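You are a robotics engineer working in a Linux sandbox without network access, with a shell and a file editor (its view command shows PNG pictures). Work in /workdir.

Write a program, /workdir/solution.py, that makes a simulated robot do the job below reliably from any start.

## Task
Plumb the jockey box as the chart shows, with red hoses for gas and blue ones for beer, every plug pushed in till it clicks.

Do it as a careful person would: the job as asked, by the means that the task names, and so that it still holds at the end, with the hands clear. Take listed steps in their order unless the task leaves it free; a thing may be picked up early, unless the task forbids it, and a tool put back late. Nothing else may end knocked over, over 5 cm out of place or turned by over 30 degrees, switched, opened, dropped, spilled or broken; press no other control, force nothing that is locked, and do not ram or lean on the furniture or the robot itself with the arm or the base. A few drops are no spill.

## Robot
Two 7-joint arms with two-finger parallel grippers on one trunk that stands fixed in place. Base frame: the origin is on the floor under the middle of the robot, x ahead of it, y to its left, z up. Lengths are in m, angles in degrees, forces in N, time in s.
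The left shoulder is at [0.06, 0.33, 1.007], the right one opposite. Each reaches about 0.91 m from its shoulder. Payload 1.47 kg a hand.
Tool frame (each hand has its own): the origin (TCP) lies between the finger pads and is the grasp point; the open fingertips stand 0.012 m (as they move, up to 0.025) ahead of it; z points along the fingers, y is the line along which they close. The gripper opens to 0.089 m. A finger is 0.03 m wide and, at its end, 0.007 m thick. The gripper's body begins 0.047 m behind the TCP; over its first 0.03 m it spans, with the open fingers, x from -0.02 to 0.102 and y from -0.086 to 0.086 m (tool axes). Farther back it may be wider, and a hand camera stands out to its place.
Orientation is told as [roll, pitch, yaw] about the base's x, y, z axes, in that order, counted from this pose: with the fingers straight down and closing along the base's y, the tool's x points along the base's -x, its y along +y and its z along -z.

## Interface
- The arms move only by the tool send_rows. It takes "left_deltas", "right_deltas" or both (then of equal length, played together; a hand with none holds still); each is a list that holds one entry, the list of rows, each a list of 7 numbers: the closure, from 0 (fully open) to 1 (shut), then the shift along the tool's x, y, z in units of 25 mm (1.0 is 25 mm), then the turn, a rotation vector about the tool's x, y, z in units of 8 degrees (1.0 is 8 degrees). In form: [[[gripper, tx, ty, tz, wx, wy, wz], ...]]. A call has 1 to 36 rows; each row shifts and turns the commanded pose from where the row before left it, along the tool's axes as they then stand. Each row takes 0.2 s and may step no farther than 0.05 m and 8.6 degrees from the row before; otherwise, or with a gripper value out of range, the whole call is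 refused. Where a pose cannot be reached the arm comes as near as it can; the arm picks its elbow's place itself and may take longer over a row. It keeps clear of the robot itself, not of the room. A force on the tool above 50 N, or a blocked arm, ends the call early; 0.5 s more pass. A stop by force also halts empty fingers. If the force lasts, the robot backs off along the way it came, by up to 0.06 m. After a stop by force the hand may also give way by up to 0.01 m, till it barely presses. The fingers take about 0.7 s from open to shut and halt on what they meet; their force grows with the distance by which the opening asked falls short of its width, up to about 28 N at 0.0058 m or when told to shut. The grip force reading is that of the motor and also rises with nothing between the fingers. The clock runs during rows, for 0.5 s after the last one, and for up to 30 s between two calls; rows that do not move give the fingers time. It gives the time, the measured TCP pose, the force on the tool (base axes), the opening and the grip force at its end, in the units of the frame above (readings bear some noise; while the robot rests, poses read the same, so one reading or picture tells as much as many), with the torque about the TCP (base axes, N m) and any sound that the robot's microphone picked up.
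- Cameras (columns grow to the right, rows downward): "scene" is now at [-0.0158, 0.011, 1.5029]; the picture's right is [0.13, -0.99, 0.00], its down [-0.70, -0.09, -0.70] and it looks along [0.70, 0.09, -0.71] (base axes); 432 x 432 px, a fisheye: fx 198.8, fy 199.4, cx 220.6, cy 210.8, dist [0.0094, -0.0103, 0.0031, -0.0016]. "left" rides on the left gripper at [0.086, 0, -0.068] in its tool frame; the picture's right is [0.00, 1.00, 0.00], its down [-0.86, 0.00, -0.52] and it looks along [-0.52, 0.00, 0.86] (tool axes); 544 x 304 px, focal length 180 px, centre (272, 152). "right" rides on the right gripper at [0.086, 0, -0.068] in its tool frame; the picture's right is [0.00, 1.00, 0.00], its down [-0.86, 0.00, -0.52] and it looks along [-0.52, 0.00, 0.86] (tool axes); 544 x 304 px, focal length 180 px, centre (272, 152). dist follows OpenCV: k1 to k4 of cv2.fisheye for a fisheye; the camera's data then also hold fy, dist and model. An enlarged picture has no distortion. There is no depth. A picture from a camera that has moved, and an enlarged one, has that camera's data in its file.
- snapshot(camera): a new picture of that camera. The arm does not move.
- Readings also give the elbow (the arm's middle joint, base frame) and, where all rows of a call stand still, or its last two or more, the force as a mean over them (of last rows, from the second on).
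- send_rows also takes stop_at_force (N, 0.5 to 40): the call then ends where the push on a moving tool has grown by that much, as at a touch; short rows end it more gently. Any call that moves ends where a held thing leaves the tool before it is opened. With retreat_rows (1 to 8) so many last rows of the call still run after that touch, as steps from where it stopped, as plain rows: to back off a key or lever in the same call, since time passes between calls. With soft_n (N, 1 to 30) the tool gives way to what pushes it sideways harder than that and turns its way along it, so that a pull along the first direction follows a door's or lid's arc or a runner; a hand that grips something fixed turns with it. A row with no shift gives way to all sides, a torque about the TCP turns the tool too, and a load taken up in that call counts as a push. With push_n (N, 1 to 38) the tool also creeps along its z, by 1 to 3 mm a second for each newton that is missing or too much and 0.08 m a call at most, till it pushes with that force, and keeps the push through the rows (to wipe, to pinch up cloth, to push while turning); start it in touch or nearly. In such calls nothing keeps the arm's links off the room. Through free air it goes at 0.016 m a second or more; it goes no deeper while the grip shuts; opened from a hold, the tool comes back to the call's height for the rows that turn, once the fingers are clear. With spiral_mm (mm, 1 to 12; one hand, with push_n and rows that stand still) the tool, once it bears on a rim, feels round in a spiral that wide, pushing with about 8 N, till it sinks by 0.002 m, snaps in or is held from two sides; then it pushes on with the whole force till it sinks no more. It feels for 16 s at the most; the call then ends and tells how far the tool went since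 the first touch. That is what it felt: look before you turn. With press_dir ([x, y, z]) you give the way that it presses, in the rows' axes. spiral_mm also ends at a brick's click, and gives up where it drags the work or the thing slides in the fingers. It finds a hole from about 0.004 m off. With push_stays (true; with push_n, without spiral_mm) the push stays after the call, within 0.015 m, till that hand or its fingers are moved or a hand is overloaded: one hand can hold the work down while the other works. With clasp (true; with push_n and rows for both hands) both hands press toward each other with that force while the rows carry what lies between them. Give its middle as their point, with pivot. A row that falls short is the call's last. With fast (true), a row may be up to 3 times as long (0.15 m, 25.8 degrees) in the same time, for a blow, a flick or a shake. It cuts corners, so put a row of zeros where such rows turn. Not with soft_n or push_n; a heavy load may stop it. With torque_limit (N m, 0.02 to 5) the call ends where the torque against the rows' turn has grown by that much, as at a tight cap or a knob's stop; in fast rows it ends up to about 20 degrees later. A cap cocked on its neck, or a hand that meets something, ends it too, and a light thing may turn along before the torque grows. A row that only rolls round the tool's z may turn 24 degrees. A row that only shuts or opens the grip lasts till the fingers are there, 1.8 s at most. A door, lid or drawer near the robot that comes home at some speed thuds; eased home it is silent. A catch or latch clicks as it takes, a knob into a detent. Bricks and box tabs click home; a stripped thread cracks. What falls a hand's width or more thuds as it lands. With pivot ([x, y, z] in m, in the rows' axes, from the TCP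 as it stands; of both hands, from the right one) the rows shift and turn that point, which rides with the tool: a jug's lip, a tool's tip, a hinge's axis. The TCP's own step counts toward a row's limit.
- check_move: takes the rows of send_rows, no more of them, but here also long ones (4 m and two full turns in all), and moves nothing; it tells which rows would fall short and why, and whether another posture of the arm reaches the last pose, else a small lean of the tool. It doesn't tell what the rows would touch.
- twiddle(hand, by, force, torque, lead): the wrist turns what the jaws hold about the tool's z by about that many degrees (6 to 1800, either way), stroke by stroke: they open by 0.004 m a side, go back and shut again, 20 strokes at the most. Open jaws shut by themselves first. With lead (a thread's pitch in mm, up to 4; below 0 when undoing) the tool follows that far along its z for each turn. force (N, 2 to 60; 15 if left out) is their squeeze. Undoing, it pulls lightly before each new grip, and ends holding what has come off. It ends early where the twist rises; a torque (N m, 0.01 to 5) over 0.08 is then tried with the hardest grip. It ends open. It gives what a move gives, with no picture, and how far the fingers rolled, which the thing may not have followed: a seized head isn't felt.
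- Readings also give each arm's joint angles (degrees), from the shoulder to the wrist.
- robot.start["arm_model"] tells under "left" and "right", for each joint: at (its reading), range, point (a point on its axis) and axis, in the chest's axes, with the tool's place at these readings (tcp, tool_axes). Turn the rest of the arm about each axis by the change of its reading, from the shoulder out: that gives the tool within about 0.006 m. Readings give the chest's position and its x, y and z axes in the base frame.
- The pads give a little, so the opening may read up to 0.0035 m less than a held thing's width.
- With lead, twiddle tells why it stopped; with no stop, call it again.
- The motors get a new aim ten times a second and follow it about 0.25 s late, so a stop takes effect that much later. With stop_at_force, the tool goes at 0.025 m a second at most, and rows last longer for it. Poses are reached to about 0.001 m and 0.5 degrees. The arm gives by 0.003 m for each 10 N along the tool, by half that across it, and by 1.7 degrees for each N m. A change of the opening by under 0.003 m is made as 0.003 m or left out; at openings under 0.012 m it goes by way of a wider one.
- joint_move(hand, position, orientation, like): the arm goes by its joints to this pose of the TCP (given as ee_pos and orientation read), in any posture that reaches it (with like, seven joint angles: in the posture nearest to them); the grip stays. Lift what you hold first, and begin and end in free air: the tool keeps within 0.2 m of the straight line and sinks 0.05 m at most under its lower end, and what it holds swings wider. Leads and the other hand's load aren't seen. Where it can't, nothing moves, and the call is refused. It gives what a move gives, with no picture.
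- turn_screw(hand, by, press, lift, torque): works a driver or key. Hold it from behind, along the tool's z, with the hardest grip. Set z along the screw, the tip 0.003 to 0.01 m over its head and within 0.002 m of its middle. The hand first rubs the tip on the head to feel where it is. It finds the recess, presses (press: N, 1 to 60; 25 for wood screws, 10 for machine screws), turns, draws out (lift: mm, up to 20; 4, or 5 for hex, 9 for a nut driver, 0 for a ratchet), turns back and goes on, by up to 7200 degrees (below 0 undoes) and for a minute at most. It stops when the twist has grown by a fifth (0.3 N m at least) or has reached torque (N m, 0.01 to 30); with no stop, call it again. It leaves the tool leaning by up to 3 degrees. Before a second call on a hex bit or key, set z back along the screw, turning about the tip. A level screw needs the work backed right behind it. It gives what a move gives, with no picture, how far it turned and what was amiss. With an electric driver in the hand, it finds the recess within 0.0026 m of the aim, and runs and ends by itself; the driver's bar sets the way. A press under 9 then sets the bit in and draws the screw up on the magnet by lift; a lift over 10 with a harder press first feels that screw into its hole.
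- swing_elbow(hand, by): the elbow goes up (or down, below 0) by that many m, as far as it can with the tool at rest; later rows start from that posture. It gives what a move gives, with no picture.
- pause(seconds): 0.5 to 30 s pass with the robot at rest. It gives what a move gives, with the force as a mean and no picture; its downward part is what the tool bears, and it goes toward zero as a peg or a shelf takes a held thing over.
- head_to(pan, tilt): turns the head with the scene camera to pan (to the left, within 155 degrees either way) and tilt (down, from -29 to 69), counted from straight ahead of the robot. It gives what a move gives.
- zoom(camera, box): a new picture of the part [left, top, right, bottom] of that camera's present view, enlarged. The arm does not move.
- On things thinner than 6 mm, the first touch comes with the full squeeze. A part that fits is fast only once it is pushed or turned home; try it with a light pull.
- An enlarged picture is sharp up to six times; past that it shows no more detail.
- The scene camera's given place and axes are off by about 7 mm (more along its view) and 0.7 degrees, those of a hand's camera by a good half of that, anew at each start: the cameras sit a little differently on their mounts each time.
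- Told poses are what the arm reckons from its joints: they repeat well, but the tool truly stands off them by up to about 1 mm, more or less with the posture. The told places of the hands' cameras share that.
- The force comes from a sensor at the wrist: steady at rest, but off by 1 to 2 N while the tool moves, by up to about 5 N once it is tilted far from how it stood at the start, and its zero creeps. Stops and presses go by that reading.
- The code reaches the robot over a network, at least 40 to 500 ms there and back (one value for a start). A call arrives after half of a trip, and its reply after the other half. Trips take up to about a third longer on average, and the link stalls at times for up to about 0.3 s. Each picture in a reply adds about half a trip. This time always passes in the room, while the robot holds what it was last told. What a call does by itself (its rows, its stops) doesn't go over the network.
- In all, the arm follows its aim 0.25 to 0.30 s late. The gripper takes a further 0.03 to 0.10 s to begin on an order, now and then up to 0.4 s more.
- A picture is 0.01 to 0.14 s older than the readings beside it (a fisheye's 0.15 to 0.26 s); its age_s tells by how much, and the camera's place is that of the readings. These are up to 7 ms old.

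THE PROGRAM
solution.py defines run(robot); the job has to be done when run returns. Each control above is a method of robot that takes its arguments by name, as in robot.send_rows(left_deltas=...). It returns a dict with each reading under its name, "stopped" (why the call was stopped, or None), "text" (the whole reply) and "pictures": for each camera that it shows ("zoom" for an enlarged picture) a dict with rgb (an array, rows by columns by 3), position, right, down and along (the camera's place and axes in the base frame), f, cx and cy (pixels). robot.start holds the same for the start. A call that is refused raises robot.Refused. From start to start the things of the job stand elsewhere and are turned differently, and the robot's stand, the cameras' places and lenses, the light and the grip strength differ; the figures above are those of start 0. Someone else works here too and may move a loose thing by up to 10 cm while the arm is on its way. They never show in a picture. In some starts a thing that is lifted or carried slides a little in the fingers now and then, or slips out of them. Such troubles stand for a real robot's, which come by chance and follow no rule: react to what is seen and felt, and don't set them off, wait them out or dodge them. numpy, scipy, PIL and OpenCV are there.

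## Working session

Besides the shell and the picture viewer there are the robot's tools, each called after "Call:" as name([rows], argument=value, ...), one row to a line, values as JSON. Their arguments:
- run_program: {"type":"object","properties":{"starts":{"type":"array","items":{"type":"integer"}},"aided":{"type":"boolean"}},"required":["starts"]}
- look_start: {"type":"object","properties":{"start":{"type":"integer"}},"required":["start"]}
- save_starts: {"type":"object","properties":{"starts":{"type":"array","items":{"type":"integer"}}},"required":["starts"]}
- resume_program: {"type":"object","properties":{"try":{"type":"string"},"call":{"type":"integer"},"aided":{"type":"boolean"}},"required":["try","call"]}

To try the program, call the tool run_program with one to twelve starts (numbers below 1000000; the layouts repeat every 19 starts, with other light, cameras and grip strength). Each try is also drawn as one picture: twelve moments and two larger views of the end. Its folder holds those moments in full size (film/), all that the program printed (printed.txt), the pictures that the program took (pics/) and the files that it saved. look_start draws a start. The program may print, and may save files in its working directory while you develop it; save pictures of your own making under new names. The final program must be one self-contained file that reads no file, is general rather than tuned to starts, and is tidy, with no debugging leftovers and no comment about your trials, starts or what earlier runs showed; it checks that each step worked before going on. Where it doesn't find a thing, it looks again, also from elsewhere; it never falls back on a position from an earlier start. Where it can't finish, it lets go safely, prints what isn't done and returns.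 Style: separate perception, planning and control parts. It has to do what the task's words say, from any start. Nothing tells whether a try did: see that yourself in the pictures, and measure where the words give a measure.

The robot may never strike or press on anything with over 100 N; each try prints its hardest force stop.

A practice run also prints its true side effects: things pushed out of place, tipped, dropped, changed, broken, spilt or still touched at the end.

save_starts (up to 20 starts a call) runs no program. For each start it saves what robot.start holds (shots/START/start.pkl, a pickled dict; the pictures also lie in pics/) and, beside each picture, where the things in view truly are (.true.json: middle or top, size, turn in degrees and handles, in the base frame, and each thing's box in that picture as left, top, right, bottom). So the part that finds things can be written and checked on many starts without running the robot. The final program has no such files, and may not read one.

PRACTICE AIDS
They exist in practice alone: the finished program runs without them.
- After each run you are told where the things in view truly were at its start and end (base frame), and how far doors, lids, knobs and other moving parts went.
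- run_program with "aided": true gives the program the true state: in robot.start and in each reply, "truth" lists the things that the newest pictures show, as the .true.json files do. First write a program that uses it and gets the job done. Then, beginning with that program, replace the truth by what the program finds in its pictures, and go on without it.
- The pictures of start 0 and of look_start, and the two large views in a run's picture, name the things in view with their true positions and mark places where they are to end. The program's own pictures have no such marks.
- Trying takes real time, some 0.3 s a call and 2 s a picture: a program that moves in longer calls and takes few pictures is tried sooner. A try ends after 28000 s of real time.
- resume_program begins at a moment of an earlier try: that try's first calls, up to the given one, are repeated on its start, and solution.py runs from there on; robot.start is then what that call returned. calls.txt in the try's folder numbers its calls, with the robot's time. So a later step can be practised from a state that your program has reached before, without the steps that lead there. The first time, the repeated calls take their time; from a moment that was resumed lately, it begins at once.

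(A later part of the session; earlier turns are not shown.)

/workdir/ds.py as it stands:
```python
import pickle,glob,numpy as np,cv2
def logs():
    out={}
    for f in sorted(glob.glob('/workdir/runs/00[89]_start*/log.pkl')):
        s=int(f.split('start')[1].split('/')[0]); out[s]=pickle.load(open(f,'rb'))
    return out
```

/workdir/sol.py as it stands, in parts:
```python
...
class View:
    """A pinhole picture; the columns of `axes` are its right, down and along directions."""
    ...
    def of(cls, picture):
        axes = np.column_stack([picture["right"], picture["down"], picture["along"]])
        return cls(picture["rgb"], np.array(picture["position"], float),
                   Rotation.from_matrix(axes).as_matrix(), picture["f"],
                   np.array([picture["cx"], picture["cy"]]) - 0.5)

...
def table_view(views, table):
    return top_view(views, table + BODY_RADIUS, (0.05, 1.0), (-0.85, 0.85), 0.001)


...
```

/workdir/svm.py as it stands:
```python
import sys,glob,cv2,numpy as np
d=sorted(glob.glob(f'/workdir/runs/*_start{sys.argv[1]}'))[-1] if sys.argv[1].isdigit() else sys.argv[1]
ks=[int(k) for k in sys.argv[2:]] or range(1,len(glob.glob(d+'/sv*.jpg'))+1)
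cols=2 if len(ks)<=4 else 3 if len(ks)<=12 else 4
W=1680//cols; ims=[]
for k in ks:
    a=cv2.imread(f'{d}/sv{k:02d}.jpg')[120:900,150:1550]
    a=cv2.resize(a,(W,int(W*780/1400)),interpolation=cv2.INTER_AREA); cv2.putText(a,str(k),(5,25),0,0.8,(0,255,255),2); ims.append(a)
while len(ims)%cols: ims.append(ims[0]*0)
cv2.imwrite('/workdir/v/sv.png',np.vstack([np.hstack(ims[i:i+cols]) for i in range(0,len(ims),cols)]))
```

```bash
cd /workdir && cat src/1_perception.py
```

```text
# ======================================================================================
# Perception
# ======================================================================================

@dataclass
class View:
    """A pinhole picture; the columns of `axes` are its right, down and along directions."""
    rgb: np.ndarray
    position: np.ndarray
    axes: np.ndarray
    f: float
    centre: np.ndarray

    @classmethod
    def of(cls, picture):
        axes = np.column_stack([picture["right"], picture["down"], picture["along"]])
        return cls(picture["rgb"], np.array(picture["position"], float),
                   Rotation.from_matrix(axes).as_matrix(), picture["f"],
                   np.array([picture["cx"], picture["cy"]]) - 0.5)

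    def corrected(self, offset):
        """The same picture with the camera shifted and turned on its mount."""
        return View(self.rgb, self.position + self.axes @ offset[:3], self.axes @ turn(offset[3:]),
                    self.f, self.centre)

    def project(self, points):
        local = (np.asarray(points) - self.position) @ self.axes
        return self.centre + self.f * local[..., :2] / np.maximum(local[..., 2:], 1e-3)

    def ray(self, pixels):
        flat = (np.asarray(pixels, float) - self.centre) / self.f
        return unit(np.concatenate([flat, np.ones_like(flat[..., :1])], -1) @ self.axes.T)

    def on_plane(self, pixels, point, normal):
        ray = self.ray(pixels)
        return self.position + ray * (((point - self.position) @ normal) / (ray @ normal))[..., None]

    def at_height(self, pixels, height):
        return self.on_plane(pixels, height * UP, UP)


def sample(image, pixels):
    """The image's values at these (column, row) places; zero outside of it."""
    pixels = np.asarray(pixels)
    return ndimage.map_coordinates(image, [pixels[..., 1], pixels[..., 0]], order=1, mode="constant")


def top_view(views, height, x_range, y_range, step):
    """Join pictures from one place into a map of the level plane at this height (ahead is up)."""
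    position = views[0].position
    shape = (int((x_range[1] - x_range[0]) / step), int((y_range[1] - y_range[0]) / step))
    top = View(None, position, np.array([[0.0, -1, 0], [-1, 0, 0], [0, 0, -1]]),
               (position[2] - height) / step,
               np.array([y_range[1] - position[1], x_range[1] - position[0]]) / step)
    total, weight = np.zeros(shape + (3,), np.float32), np.full(shape, 1e-6, np.float32)

    def lens(view):
        return np.array([[view.f, 0, view.centre[0]], [0, view.f, view.centre[1]], [0, 0, 1]])

    for view in views:
        mapping = lens(view) @ view.axes.T @ top.axes @ np.linalg.inv(lens(top))
        inside = np.pad(np.ones(np.subtract(view.rgb.shape[:2], 2), np.uint8), 1)
        fade = np.minimum(cv2.distanceTransform(inside, cv2.DIST_C, 3), 12)
        flags = cv2.INTER_LINEAR | cv2.WARP_INVERSE_MAP
        share = cv2.warpPerspective(fade, mapping, shape[::-1], flags=flags)
        total += share[..., None] * cv2.warpPerspective(view.rgb, mapping, shape[::-1], flags=flags)
        weight += share
    top.rgb = (total / weight[..., None]).astype(np.uint8)
    return top


def channels(rgb):
    return np.moveaxis(cv2.GaussianBlur(rgb.astype(np.float32), (0, 0), 0.7) + 10, -1, 0)


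def colour_map(rgb, colour):
    """How surely each pixel has the colour of the red or the blue parts, from 0 to 1."""
    r, g, b = channels(rgb)
    if colour == "red":
        return ramp(np.log(r / g) - np.abs(np.log(g / b)), 0.15, 0.55) * ramp(r - g, 15, 40)
    return ramp(np.log(b / r), 0.15, 0.55) * ramp(np.log(b / g), 0.05, 0.25) * ramp(b - r, 10, 35)


def white_map(rgb, table_colour):
    """How surely each pixel has the pale grey of a plug's stem rather than the table's colour."""
    r, g, b = channels(rgb)
    table = np.asarray(table_colour, float) + 10
    paler = np.log(b / r) - np.log(table[2] / table[0])
    coloured = colour_map(rgb, "red") + colour_map(rgb, "blue")
    return ramp(paler, 0.12, 0.32) * ramp(g / table[1], 0.35, 0.6) * (1 - np.minimum(coloured, 1))


# ---- Sockets and fixtures ------------------------------------------------------------

@dataclass
class Ring:
    colour: str
    pixel: np.ndarray
    width: float


def find_rings(view):
    """The free sockets in a picture: coloured discs with a dark hole in the middle."""
    rings = []
    for colour in COLOURS:
        level = colour_map(view.rgb, colour)
        r, g, b = channels(view.rgb)
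        chroma = r - g if colour == "red" else b - r
        outlines, _ = cv2.findContours((level > 0.5).astype(np.uint8), cv2.RETR_CCOMP, cv2.CHAIN_APPROX_NONE)
        for outline in outlines:
            if len(outline) < 24 or cv2.contourArea(outline, True) > 0:
                continue
            middle, sizes, angle = cv2.fitEllipse(outline)
            if not 0.3 * max(sizes) < min(sizes) or not max(sizes) < 200:
                continue
            spin = turn([0, 0, np.radians(angle)])[:2, :2]

            def radius(pixels):
                return np.linalg.norm((pixels - middle) @ spin / (np.array(sizes) / 2), axis=-1)

            if np.percentile(np.abs(radius(outline[:, 0]) - 1), 90) > 0.05 + 1.2 / min(sizes):
                continue
            span = np.arange(-int(max(sizes) / 2), int(max(sizes) / 2) + 1)
            pixels = np.round(middle) + np.stack(np.meshgrid(span, span), -1).reshape(-1, 2)
            away, value = radius(pixels), sample(chroma, pixels)
            band, core = value[(away > 0.6) & (away < 0.85)], value[away < 0.25]
            if not len(core) or np.mean(core) > 0.55 * np.median(band) or np.percentile(band, 10) < 0.5 * np.median(band):
                continue
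            hole = ramp(value / np.median(band), 0.85, 0.35) * (away < 0.7)
            rings.append(Ring(colour, hole @ pixels / hole.sum(), max(sizes) + 1))
    return rings


@dataclass(eq=False)
class Fixture:
    """A keg, the regulator or the jockey box, placed by its two sockets."""
    kind: str
    points: np.ndarray
    drinks: tuple = ()

    @property
    def colours(self):
        return KINDS[self.kind][0]

    @property
    def middle(self):
        return self.points.mean(0)

    @property
    def back(self):
        """The level direction from its front to its back."""
        return unit(np.cross(self.points[0] - self.points[1], UP))

    @property
    def inward(self):
        """The direction in which a plug goes in."""
        return -UP if self.kind == "keg" else self.back


def find_fixtures(view):
    """Pair the rings up into fixtures; the table's height follows from the rings' spacing."""
    rings = find_rings(view)
    best = None
    for table in np.arange(0.55, 0.95, 0.004):
        pairs = []
        for kind, (colours, spacing, height) in KINDS.items():
            for pair in itertools.permutations(rings, 2):
                if (pair[0].colour, pair[1].colour) != colours:
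                    continue
                points = view.at_height([ring.pixel for ring in pair], table + height)
                error = np.linalg.norm(points[0] - points[1]) / spacing - 1
                if abs(error) < 0.1 and (kind == "keg" or points[0, 1] > points[1, 1]):
                    pairs.append((error ** 2, Fixture(kind, points)))
        cost = sum(error - 0.01 for error, _ in pairs)
        if best is None or cost < best[0]:
            best = (cost, table, [fixture for _, fixture in pairs])
    return best[2], best[1]


def match_rings(view, rings, fixture, wanted, reach):
    """The pixels of these sockets of a fixture, which may stand off by `reach`; None if not seen."""
    points = fixture.points[wanted]
    scale = view.f / max((points.mean(0) - view.position) @ view.axes[:, 2], 1e-3)
    choices = [[ring.pixel for ring in rings if ring.colour == fixture.colours[index]
                and 0.7 < ring.width / (2 * RING_RADIUS * scale) < 1.9] for index in wanted]
    best, least = None, 1.0
    for pixels in itertools.product(*choices):
        errors = (pixels - view.project(points)) / scale
        misfit = max(np.linalg.norm(errors.mean(0)) / reach, np.linalg.norm(errors[0] - errors[-1]) / (0.004 + 0.3 * reach))
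        if misfit < least:
            best, least = np.array(pixels), misfit
    return best


def locate_ring(view, point, normal, colour, reach):
    """Where in its panel a ring truly lies, even if partly hidden, and how well it shows."""
    step, across = 0.0004, unit(np.cross(normal, view.axes[:, 1]))
    directions = np.array([across, np.cross(normal, across)]) * step
    inner, outer = int((RING_RADIUS + 0.003) / step), int((RING_RADIUS + 0.003 + reach) / step)
    grid = np.stack(np.meshgrid(*[np.arange(-outer, outer + 1)] * 2), -1)
    level = sample(colour_map(view.rgb, colour), view.project(point + grid @ directions))
    radius = step * np.hypot(*np.meshgrid(*[np.arange(-inner, inner + 1)] * 2))
    zones = (radius < 0.0046, (radius > 0.0052) & (radius < RING_RADIUS), (radius > RING_RADIUS) & (radius < RING_RADIUS + 0.003))
    pattern = sum(weight * zone / zone.sum() for weight, zone in zip((-0.6, 1.0, -0.7), zones))
    fit = cv2.matchTemplate(level.astype(np.float32), pattern.astype(np.float32), cv2.TM_CCORR)
    best = np.argwhere(fit > fit.max() - 0.02).mean(0)[::-1]
    return point + (best - (outer - inner)) @ directions, float(fit.max())


def adjust(sightings, fixtures):
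    """Find the sockets and how each camera sits on its mount, from rings seen in many pictures.

    A sighting is (camera, view, fixture, pixels). The fixtures are moved to the best places;
    the cameras' offsets are returned.
    """
    cameras = ("scene",) + HANDS
    spread = np.array([[0.008] * 3 + [0.012] * 3] + [[0.004] * 3 + [0.007] * 3] * 2).ravel()
    first = np.array([fixture.points for fixture in fixtures])

    def errors(x):
        offsets = dict(zip(cameras, (x[:18] * spread).reshape(3, 6)))
        points = first + 0.03 * x[18:].reshape(first.shape)
        out = [0.7 * x, (points[:, 0, 2] - points[:, 1, 2]) / 0.002]
        for camera, view, fixture, pixels in sightings:
            view, pair = view.corrected(offsets[camera]), points[fixtures.index(fixture)]
            depth = (pair.mean(0) - view.position) @ view.axes[:, 2]
            out.append(((view.project(pair) - pixels) / view.f * depth / 0.0007).ravel())
        return np.concatenate(out)

    x = optimize.least_squares(errors, np.zeros(18 + first.size), loss="soft_l1", max_nfev=60).x
    for fixture, points in zip(fixtures, first + 0.03 * x[18:].reshape(first.shape)):
        fixture.points = points
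    return dict(zip(cameras, (x[:18] * spread).reshape(3, 6)))


def lettering(ink):
    """A word's ink, cut to its extent and brought to a fixed size and contrast."""
    rows, columns = np.flatnonzero(ink.mean(1) > 0.08), np.flatnonzero(ink.mean(0) > 0.05)
    if not len(rows) or not len(columns):
        return np.zeros(16 * 72)
    word = cv2.resize(ink[rows[0]:rows[-1] + 1, columns[0]:columns[-1] + 1], (72, 16), interpolation=cv2.INTER_AREA)
    word = cv2.GaussianBlur(word, (0, 0), 1.0).ravel()
    return unit(word - word.mean())


def reads_cider(view, fixture, index):
    """Positive where the word over this socket is CIDER, negative where it is STOUT."""
    right = np.cross(fixture.back, UP)
    across, above = np.meshgrid(np.arange(-0.029, 0.029, 0.0004), np.arange(0.036, 0.015, -0.0004))
    points = fixture.points[index] + across[..., None] * right + above[..., None] * UP
    patch = sample(view.rgb.mean(-1).astype(np.float32), view.project(points))
    seen = lettering(ramp(patch / max(np.percentile(patch, 80), 1), 0.85, 0.45).astype(np.float32))
    scores = []
    for word in ("CIDER", "STOUT"):
        ink = np.zeros((80, 260), np.uint8)
        cv2.putText(ink, word, (10, 60), cv2.FONT_HERSHEY_SIMPLEX, 2, 255, 7)
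        scores.append(seen @ lettering(ink.astype(np.float32) / 255))
    return scores[0] - scores[1]


def greenness(view, keg):
    """The share of green on a keg's label; the chart and the labels show cider in green."""
    facing = bearing(view.position - keg.middle)
    points = [keg.middle + KEG_RADIUS * heading(facing + angle) - depth * UP
              for angle in np.linspace(-0.7, 0.7, 15) for depth in np.linspace(0.085, 0.145, 8)]
    r, g, b = (sample(channel, view.project(points)) for channel in channels(view.rgb))
    return float(np.mean((g > 1.1 * r) & (g > 1.3 * b)))


# ---- The table and the plugs ---------------------------------------------------------

def find_table(top, height, fixtures):
    """The table's colour and its outline (a convex polygon)."""
    front = np.mean([fixture.middle for fixture in fixtures], 0)
    spots = np.array([[front[0] - x, front[1] + y, height]
                      for x in np.linspace(0.08, 0.2, 10) for y in np.linspace(-0.3, 0.3, 30)])
    r, g, b = channels(top.rgb)
    colour = np.array([np.median(sample(channel, top.project(spots))) for channel in (r, g, b)])
    like = (np.abs(np.log(b / r * colour[0] / colour[2])) < 0.2) & (g > 0.6 * colour[1])
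    like = cv2.morphologyEx(like.astype(np.uint8), cv2.MORPH_OPEN, np.ones((9, 9)))
    like = cv2.morphologyEx(like, cv2.MORPH_CLOSE, np.ones((25, 25)))
    outlines, _ = cv2.findContours(like, cv2.RETR_EXTERNAL, cv2.CHAIN_APPROX_SIMPLE)
    hull = cv2.convexHull(max(outlines, key=cv2.contourArea))[:, 0]
    return colour - 10, top.at_height(hull, height)[:, :2]


@dataclass(eq=False)
class Plug:
    """A loose plug: the middle of its body's front face and the direction of its stem."""
    colour: str
    face: np.ndarray
    axis: np.ndarray
    score: float = 0.0

    def at(self, distance):
        return self.face + distance * self.axis


def plug_pattern():
    """Points on and by a lying plug, as (along, across, up) from the middle of its face."""
    def patch(along, across, up):
        return np.array(list(itertools.product(along, across, [up])))

    body_run = np.linspace(BODY_END + 0.004, -0.003, 6)
    return {
        "core": patch(np.r_[BODY_END + 0.002, body_run, -0.001], [-0.002, 0.002], BODY_RADIUS),
        "flank": patch(body_run, [-0.0068, 0.0068], 0.001),
        "beside": patch(body_run, [-0.0135, 0.0135], 0.0),
        "stem": patch(np.linspace(0.006, STEM_END - 0.002, 5), [-0.0015, 0.0015], 0.003),
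        "ferrule": patch([BODY_END - 0.004, BODY_END - 0.006], [-0.002, 0, 0.002], FERRULE_RADIUS),
        "hose": patch(np.linspace(FERRULE_END - 0.016, FERRULE_END - 0.005, 4), [-0.0012, 0.0012], 0.001),
    }


def find_plugs(top, table, colour, table_colour):
    """The lying plugs of one colour in a top view, the clearest first."""
    level, white = colour_map(top.rgb, colour), white_map(top.rgb, table_colour)
    height, pattern = table + BODY_RADIUS, plug_pattern()
    step = (top.position[2] - height) / top.f

    def score(poses):
        x, y, cos, sin = poses[:, :1], poses[:, 1:2], np.cos(poses[:, 2:]), np.sin(poses[:, 2:])

        def mean(image, part):
            along, across, up = (pattern[part] - [BODY_END / 2, 0, 0]).T
            points = np.broadcast_arrays(x + along * cos - across * sin, y + along * sin + across * cos, height + up)
            return sample(image, top.project(np.stack(points, -1))).mean(1)

        return (0.2 * mean(level, "core") + 0.25 * mean(level, "flank") - 0.1 * mean(level, "beside")
                + 0.25 * mean(white, "stem") + 0.15 * (1 - mean(level, "ferrule")) + 0.15 * mean(level, "hose"))

    size = int(0.013 / step) | 1
    thick = cv2.blur(level, (size, size)) > 0.8
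    stride = max(1, round(0.002 / step))
    spots = top.at_height(np.argwhere(thick[::stride, ::stride])[:, ::-1] * stride, height)[:, :2]
    if not len(spots):
        return []
    angles = np.radians(np.arange(0, 360, 15))
    poses = np.column_stack([np.repeat(spots, len(angles), 0), np.tile(angles, len(spots))])
    scores, plugs = score(poses), []
    nudges = np.array(list(itertools.product((0, -1, 1), repeat=3))) * [0.001, 0.001, 0.06]
    while scores.max() > 0.6 and len(plugs) < 20:
        pose = poses[scores.argmax()]
        scores[(np.linalg.norm(poses[:, :2] - pose[:2], axis=1) < 0.014) & (np.cos(poses[:, 2] - pose[2]) > -0.5)] = 0
        for scale in (1, 1, 1, 0.5, 0.5):
            near = pose + scale * nudges
            pose = near[score(near).argmax()]
        near = pose + np.array(list(itertools.product(np.linspace(-1, 1, 7), repeat=3))) * [0.003, 0.003, 0.15]
        pose = np.average(near, axis=0, weights=np.exp(60 * score(near)))
        axis = heading(pose[2])
        plugs.append(Plug(colour, np.r_[pose[:2], height] - BODY_END / 2 * axis, axis, float(score(pose[None])[0])))
    plugs.sort(key=lambda plug: -plug.score)
    return [plug for i, plug in enumerate(plugs)
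            if all(np.linalg.norm(plug.at(BODY_END / 2) - other.at(BODY_END / 2)) > 0.014 for other in plugs[:i])]


def plug_arc(along, radius, span, flats=False):
    """Points over the top of a round or an eight-sided part of a plug, as (along, across, up)."""
    angles = np.radians(np.linspace(-span, span, 13))
    radius = radius / np.cos((angles + np.pi / 8) % (np.pi / 4) - np.pi / 8) ** flats
    return np.column_stack([np.full(13, along), radius * np.sin(angles), radius * np.cos(angles)])


def find_held_plug(view, colour, middle, axes):
    """How a plug between the fingers is off from lying along axes[:, 0] with its middle here.

    Gives its shift along these axes, its tilt (tip down) and how well it shows.
    """
    picture = cv2.GaussianBlur(np.log(view.rgb.astype(np.float32) + 15), (0, 0), 0.8)
    slope = np.sqrt(sum(cv2.Sobel(picture, -1, *order, scale=0.125) ** 2 for order in ((0, 1), (1, 0))).sum(-1))
    edges, level = slope / (slope + 0.08), colour_map(view.rgb, colour)
    edges -= cv2.GaussianBlur(edges, (0, 0), 6)
    outline = np.vstack([plug_arc(-0.001, BODY_RADIUS, 50, True)] * 2
                        + [plug_arc(BODY_END + 0.0044, BODY_RADIUS, 50, True), plug_arc(BODY_END, 0.00755, 65, True),
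                           plug_arc(BODY_END, 0.00505, 85), plug_arc(FERRULE_END, 0.00505, 95), plug_arc(FERRULE_END, 0.0035, 85)])
    coloured = np.vstack([plug_arc(BODY_END, 0.0065, 70), plug_arc(FERRULE_END, 0.0025, 80), plug_arc(-0.004, 0.008, 40)])
    plain = np.vstack([plug_arc(BODY_END - 0.004, 0.005, 25), plug_arc(0, 0.0102, 40)])
    spread = np.array([0.004, 0.0015, 0.004, 0.2])

    def score(offsets, sharp):
        frames = axes @ Rotation.from_euler("y", offsets[:, 3]).as_matrix()

        def mean(image, points):
            points = np.einsum("nij,pj->npi", frames, points - [BODY_END / 2, 0, 0])
            return sample(image, view.project((middle + offsets[:, :3] @ axes.T)[:, None] + points)).mean(1)

        return (mean(sharp, outline) + 0.1 * (mean(level, coloured) - mean(level, plain))
                - 0.003 * np.sum((offsets / spread) ** 2, axis=1) - 0.006 * np.log1p((offsets[:, 0] / 0.001) ** 2))

    chance = np.random.default_rng(0)
    offsets = chance.normal(size=(20000, 4)) * spread
    for blur in (2.5, 2.0, 1.5, 1.0, 0.7, 0.5, 0.5):
        scores = score(offsets, cv2.GaussianBlur(edges, (0, 0), blur))
        best = offsets[np.argsort(-scores)[:60]]
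        offsets = np.vstack([best, best[chance.integers(60, size=2000)]
                             + 0.6 * (best[chance.integers(60, size=2000)] - best[chance.integers(60, size=2000)])])
    return best[0, :3], best[0, 3], float(scores.max())
```

```bash
cd /workdir && cat t7.py; ls shots | head -50; ls shots/0; ls runs; nproc; free -g; python sm.py 43 50; python svm.py 43
```

```text
from ds import *; from sol import *; import sol, time
st=pickle.load(open('shots/0/start.pkl','rb'))
sol.note=print
for s,l in logs().items():
    views=[View.of(t) for t in l['tiles']]
    top=table_view(views,0.74)
    fx,h=find_fixtures(top)
    for f in fx:
        f.points=top.at_height(top.project(f.points),0.74+KINDS[f.kind][2]); f.drinks=DRINKS if f.kind!='keg' else (DRINKS[int(f.middle[1]<0)],)*2
    b=Bench(0.74,fx); b.colour,b.outline=find_table(top,0.74,fx); b.sockets=[Socket(f,i) for f in fx for i in (0,1)]
    sv=survey_table(top,0.74,b.colour,b.sockets)
    t0=time.time()
    cl=[next(([round(np.degrees(w[-1][5]))] for p in connecting_plans([t for t in open_tasks(sv,b)[0] if t[3] is k],sv,b) for w in [p.carry]),None) for k in b.sockets if not k.on_keg]
    pick=[len(plug_grasps(p,0.28,sv,b)) and int(any(approach_to(g,b) is not None for g in plug_grasps(p,0.28,sv,b)))+1 for p in sv.plugs]
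    P=list(itertools.islice(plans(sv,b),1))
    print(s%19,cl,pick,round(time.time()-t0,1),end=' '); note_plan(P[0])
    if s%19==3:
        t0=time.time(); P=list(itertools.islice(shifting_plans(open_tasks(sv,b)[0],sv,b),1)); print(time.time()-t0); note_plan(P[0])
0
1
10
11
12
13
14
15
16
17
18
2
3
4
5
6
7
8
9
pics
start.pkl
002_start1
003_start4
004_start4
005_start4
006_start4
007_start19
007_start20
007_start21
008_start22
008_start23
008_start24
008_start25
008_start26
008_start27
008_start28
008_start29
008_start30
008_start31
009_start32
009_start33
009_start34
009_start35
009_start36
009_start37
009_start38
009_start39
009_start40
010_start38
010_start41
010_start42
011_start38
011_start41
012_start38
013_start46
014_start46
015_start46
016_start46
017_start46
018_start46
019_start46
020_start46
021_start46
022_start43
022_start50
022_start59
022_start60
2
               total        used        free      shared  buff/cache   available
Mem:               3           0           3           0           0           3
Swap:              0           0           0
== ns/022_start43

 S1@64 c73,148 left red plug [0.49 0.44 / 80. 0.] 0.03 -> red cider regulator [0.53 0.12 / 3. 0.] r0.88 h0.32 [ 0.4 0.1 -1.9] 1.2 m4.6 P4 + 15.4[-0.4 -0.6]
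 S2@104 c68,142 left blue plug [0.30 0.15 / 118. 0.] 0.03 -> blue cider box [0.49 -0.11 / 2. 0.] r0.7 h0.28 [ 0.1 -0.4 -2.6] -4.1 m5.1 P6 + 16.4[-0.6 -1.1]
 S3@146 c68,54 left red plug [0.48 0.28 / 97. 0.] 0.03 -> red stout regulator [0.52 0.18 / 3. 0.] r0.89 h0.33 [ 0.2 -0.5 -2. ] -1.1 m4.9 P5 + 16.0[-0.8 -0.4]
 S4@187 c27,51 NONE left blue plug [0.45 0.20 / 88. 0.] 0.03 -> blue stout box [0.49 -0.04 / 2. 0.] r0.77 h0.28 [ 1.9 -0.2 -2.5] 1.2 m4.8 P6 + 16.9[-0.5 -1.1]
 S5@228 c18,3 NONE right red plug [0.37 -0.24 / -88. 0.] 0.02 -> red cider keg [0.64 -0.29 / -120. 0.] r0.89 h0.33 [ 0.3 -0.7 -1.1] 2.6 m4.7 P6 + 16.6[-0.2 -1. ]
 S6@269 c999,5 right blue plug [0.51 -0.51 / -77. 0.] 0.03 -> [0.4 -0.12 / -242. 0.] x
 S7@300 c999,3 right blue plug [0.37 -0.14 / -239. 0.] 0.03 -> blue cider keg [0.65 -0.34 / -120. 0.] !!TROUBLE the plug is not where it was seen
 S8@320 c999,2 right blue plug [0.37 -0.14 / -239. 0.] 0.03 -> blue cider keg [0.65 -0.34 / -120. 0.] !!TROUBLE the plug is not where it was seen
 S9@340 c999,2 right blue plug [0.61 -0.50 / -78. 0.] 0.03 -> [0.57 -0.52 / -78. 0.]
 S10@371 c999,2 right blue plug [0.57 -0.52 / -78. 0.] 0.03 -> blue cider keg [0.65 -0.34 / -120. 0.] r0.87 h0.32 [ 0.4 -0.6 -0.3] -2.9 m4.0 P5 + 15.4[-0.2 -0. ]
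 S11@412 c999,999 x x x x x x x x x right red plug [0.41 -0.25 / -202. 0.] 0.03 -> [0.4 -0.15 / -202. 0.] !!TROUBLE the plug is not where it was seen
 S12@441 c999,999 x x x x x x x x x right red plug [0.41 -0.25 / -202. 0.] 0.03 -> [0.4 -0.15 / -202. 0.] !!TROUBLE the plug is not where it was seen
 S13@470 c999,999
 S14@480 c999,999
== ns/022_start50

 S1@67 c244,258 left red plug [0.37 0.34 / 97. 0.] 0.03 -> red cider regulator [0.56 0.17 / -3. 0.] r0.87 h0.34 [ 0.3 -0.5 -0.1] 1.7 m7.0 P8 + 15.9[0.3 0.4]
 S2@110 c140,153 right blue plug [0.49 -0.23 / -91. 0.] 0.03 -> blue stout box [0.58 0.00 / -3. 0.] r0.8 h0.28 [ 0.3 -0.5 -0.7] 0.0 m5.6 P5 + 18.0[-0.3 -0.6]
 S3@150 c68,40 left blue plug [0.43 0.38 / 96. 0.] 0.03 -> blue cider box [0.58 -0.06 / -3. 0.] r0.79 h0.27 [ 1.1 -0.6 -0.5] 0.5 m5.5 P5 + 17.6[ 0.1 -0.8]
 S4@191 c68,28 right red plug [0.46 -0.32 / -80. 0.] 0.03 -> red cider keg [0.66 -0.24 / -120. 0.] r0.92 h0.34 [-0.2 -0.4 0.4] 0.2 m4.8 P6 + 16.7[ 0.1 -0.8]
 S5@232 c999,30 left blue plug [0.51 0.55 / 81. 0.] 0.03 -> blue stout keg [0.66 0.35 / 120. 0.] r0.82 h0.35 [ 0.4 0.7 -0.3] 1.1 m5.1 P6 + 17.2[ 1.1 -1. ]
 S6@273 c999,999
 S7@283 c999,999
```

View /workdir/v/sv.png

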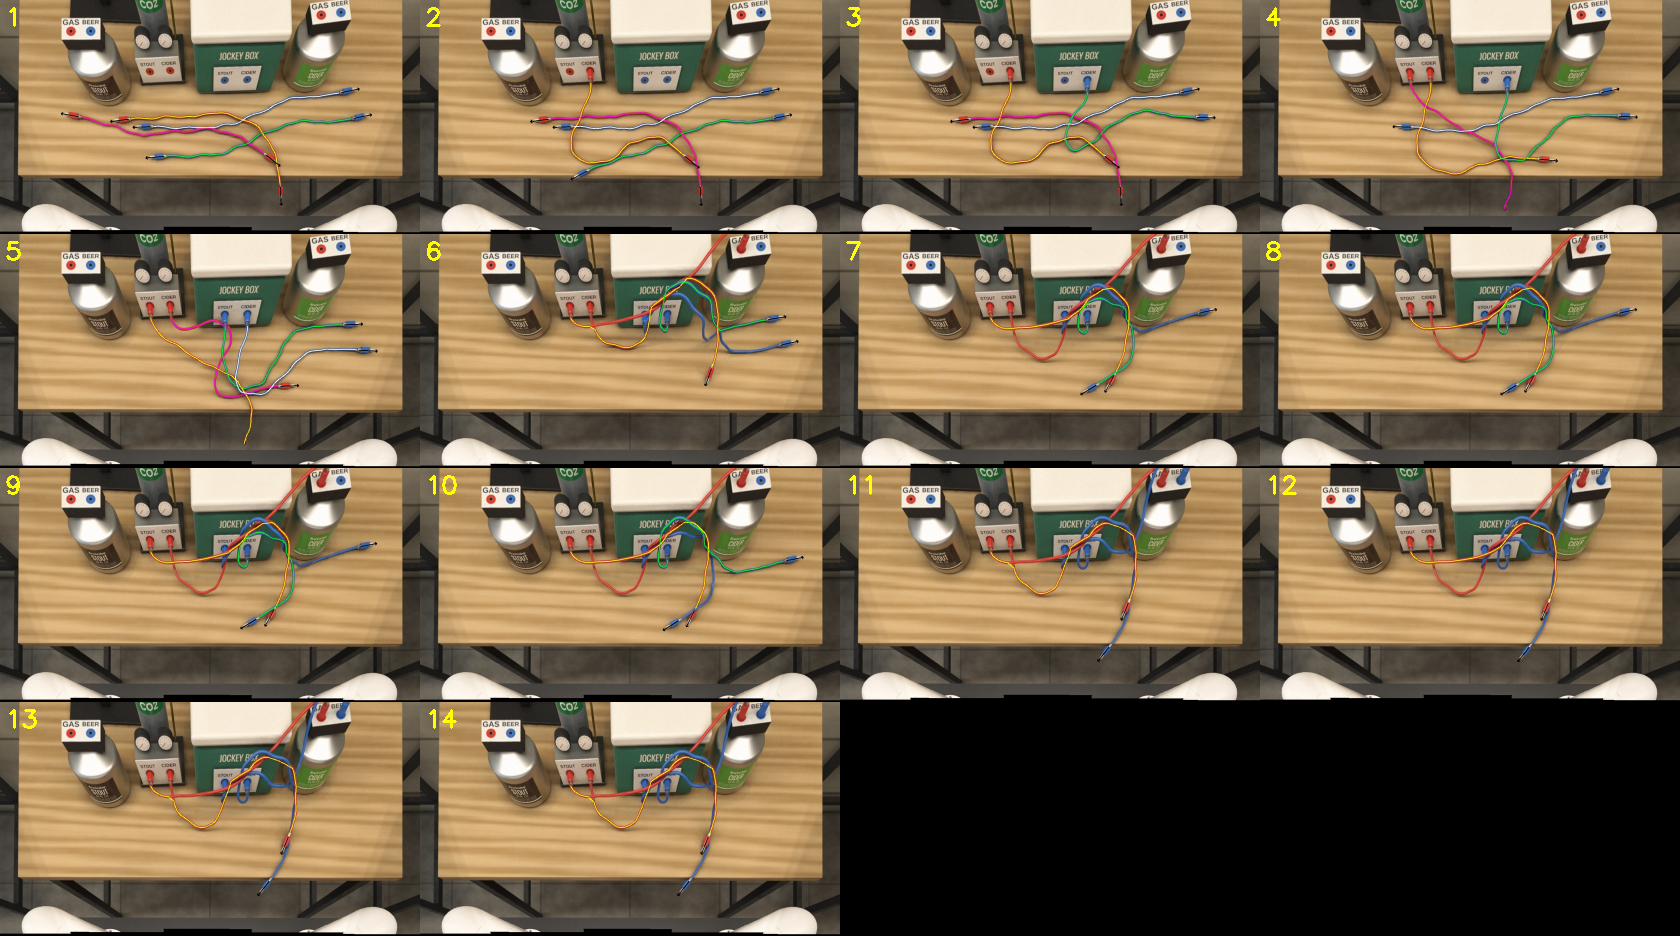

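```bash
cd /workdir && cat ds.py; cat > t12.py <<'E'
from ds import *; from sol import *; import sol
ims=[]
for s,l in sorted(logs().items(),key=lambda kv:kv[0]%19):
    views=[View.of(t) for t in l['tiles']]
    top=table_view(views,0.74)
    a=top.rgb[100:880,150:1550,::-1].copy()
    a=cv2.resize(a,(840,468),interpolation=cv2.INTER_AREA); cv2.putText(a,str(s%19),(5,25),0,0.8,(0,255,255),2); ims.append(a)
while len(ims)%6: ims.append(ims[0]*0)
for k in range(0,len(ims),6):
    cv2.imwrite(f'v/lay{k//6}.png',np.vstack([np.hstack(ims[i:i+2]) for i in range(k,k+6,2)]))
E
python t12.py; ls v/lay*
```

```text
import pickle,glob,numpy as np,cv2
def logs():
    out={}
    for f in sorted(glob.glob('/workdir/runs/00[89]_start*/log.pkl')):
        s=int(f.split('start')[1].split('/')[0]); out[s]=pickle.load(open(f,'rb'))
    return out
v/lay0.png
v/lay1.png
v/lay2.png
v/lay3.png
```

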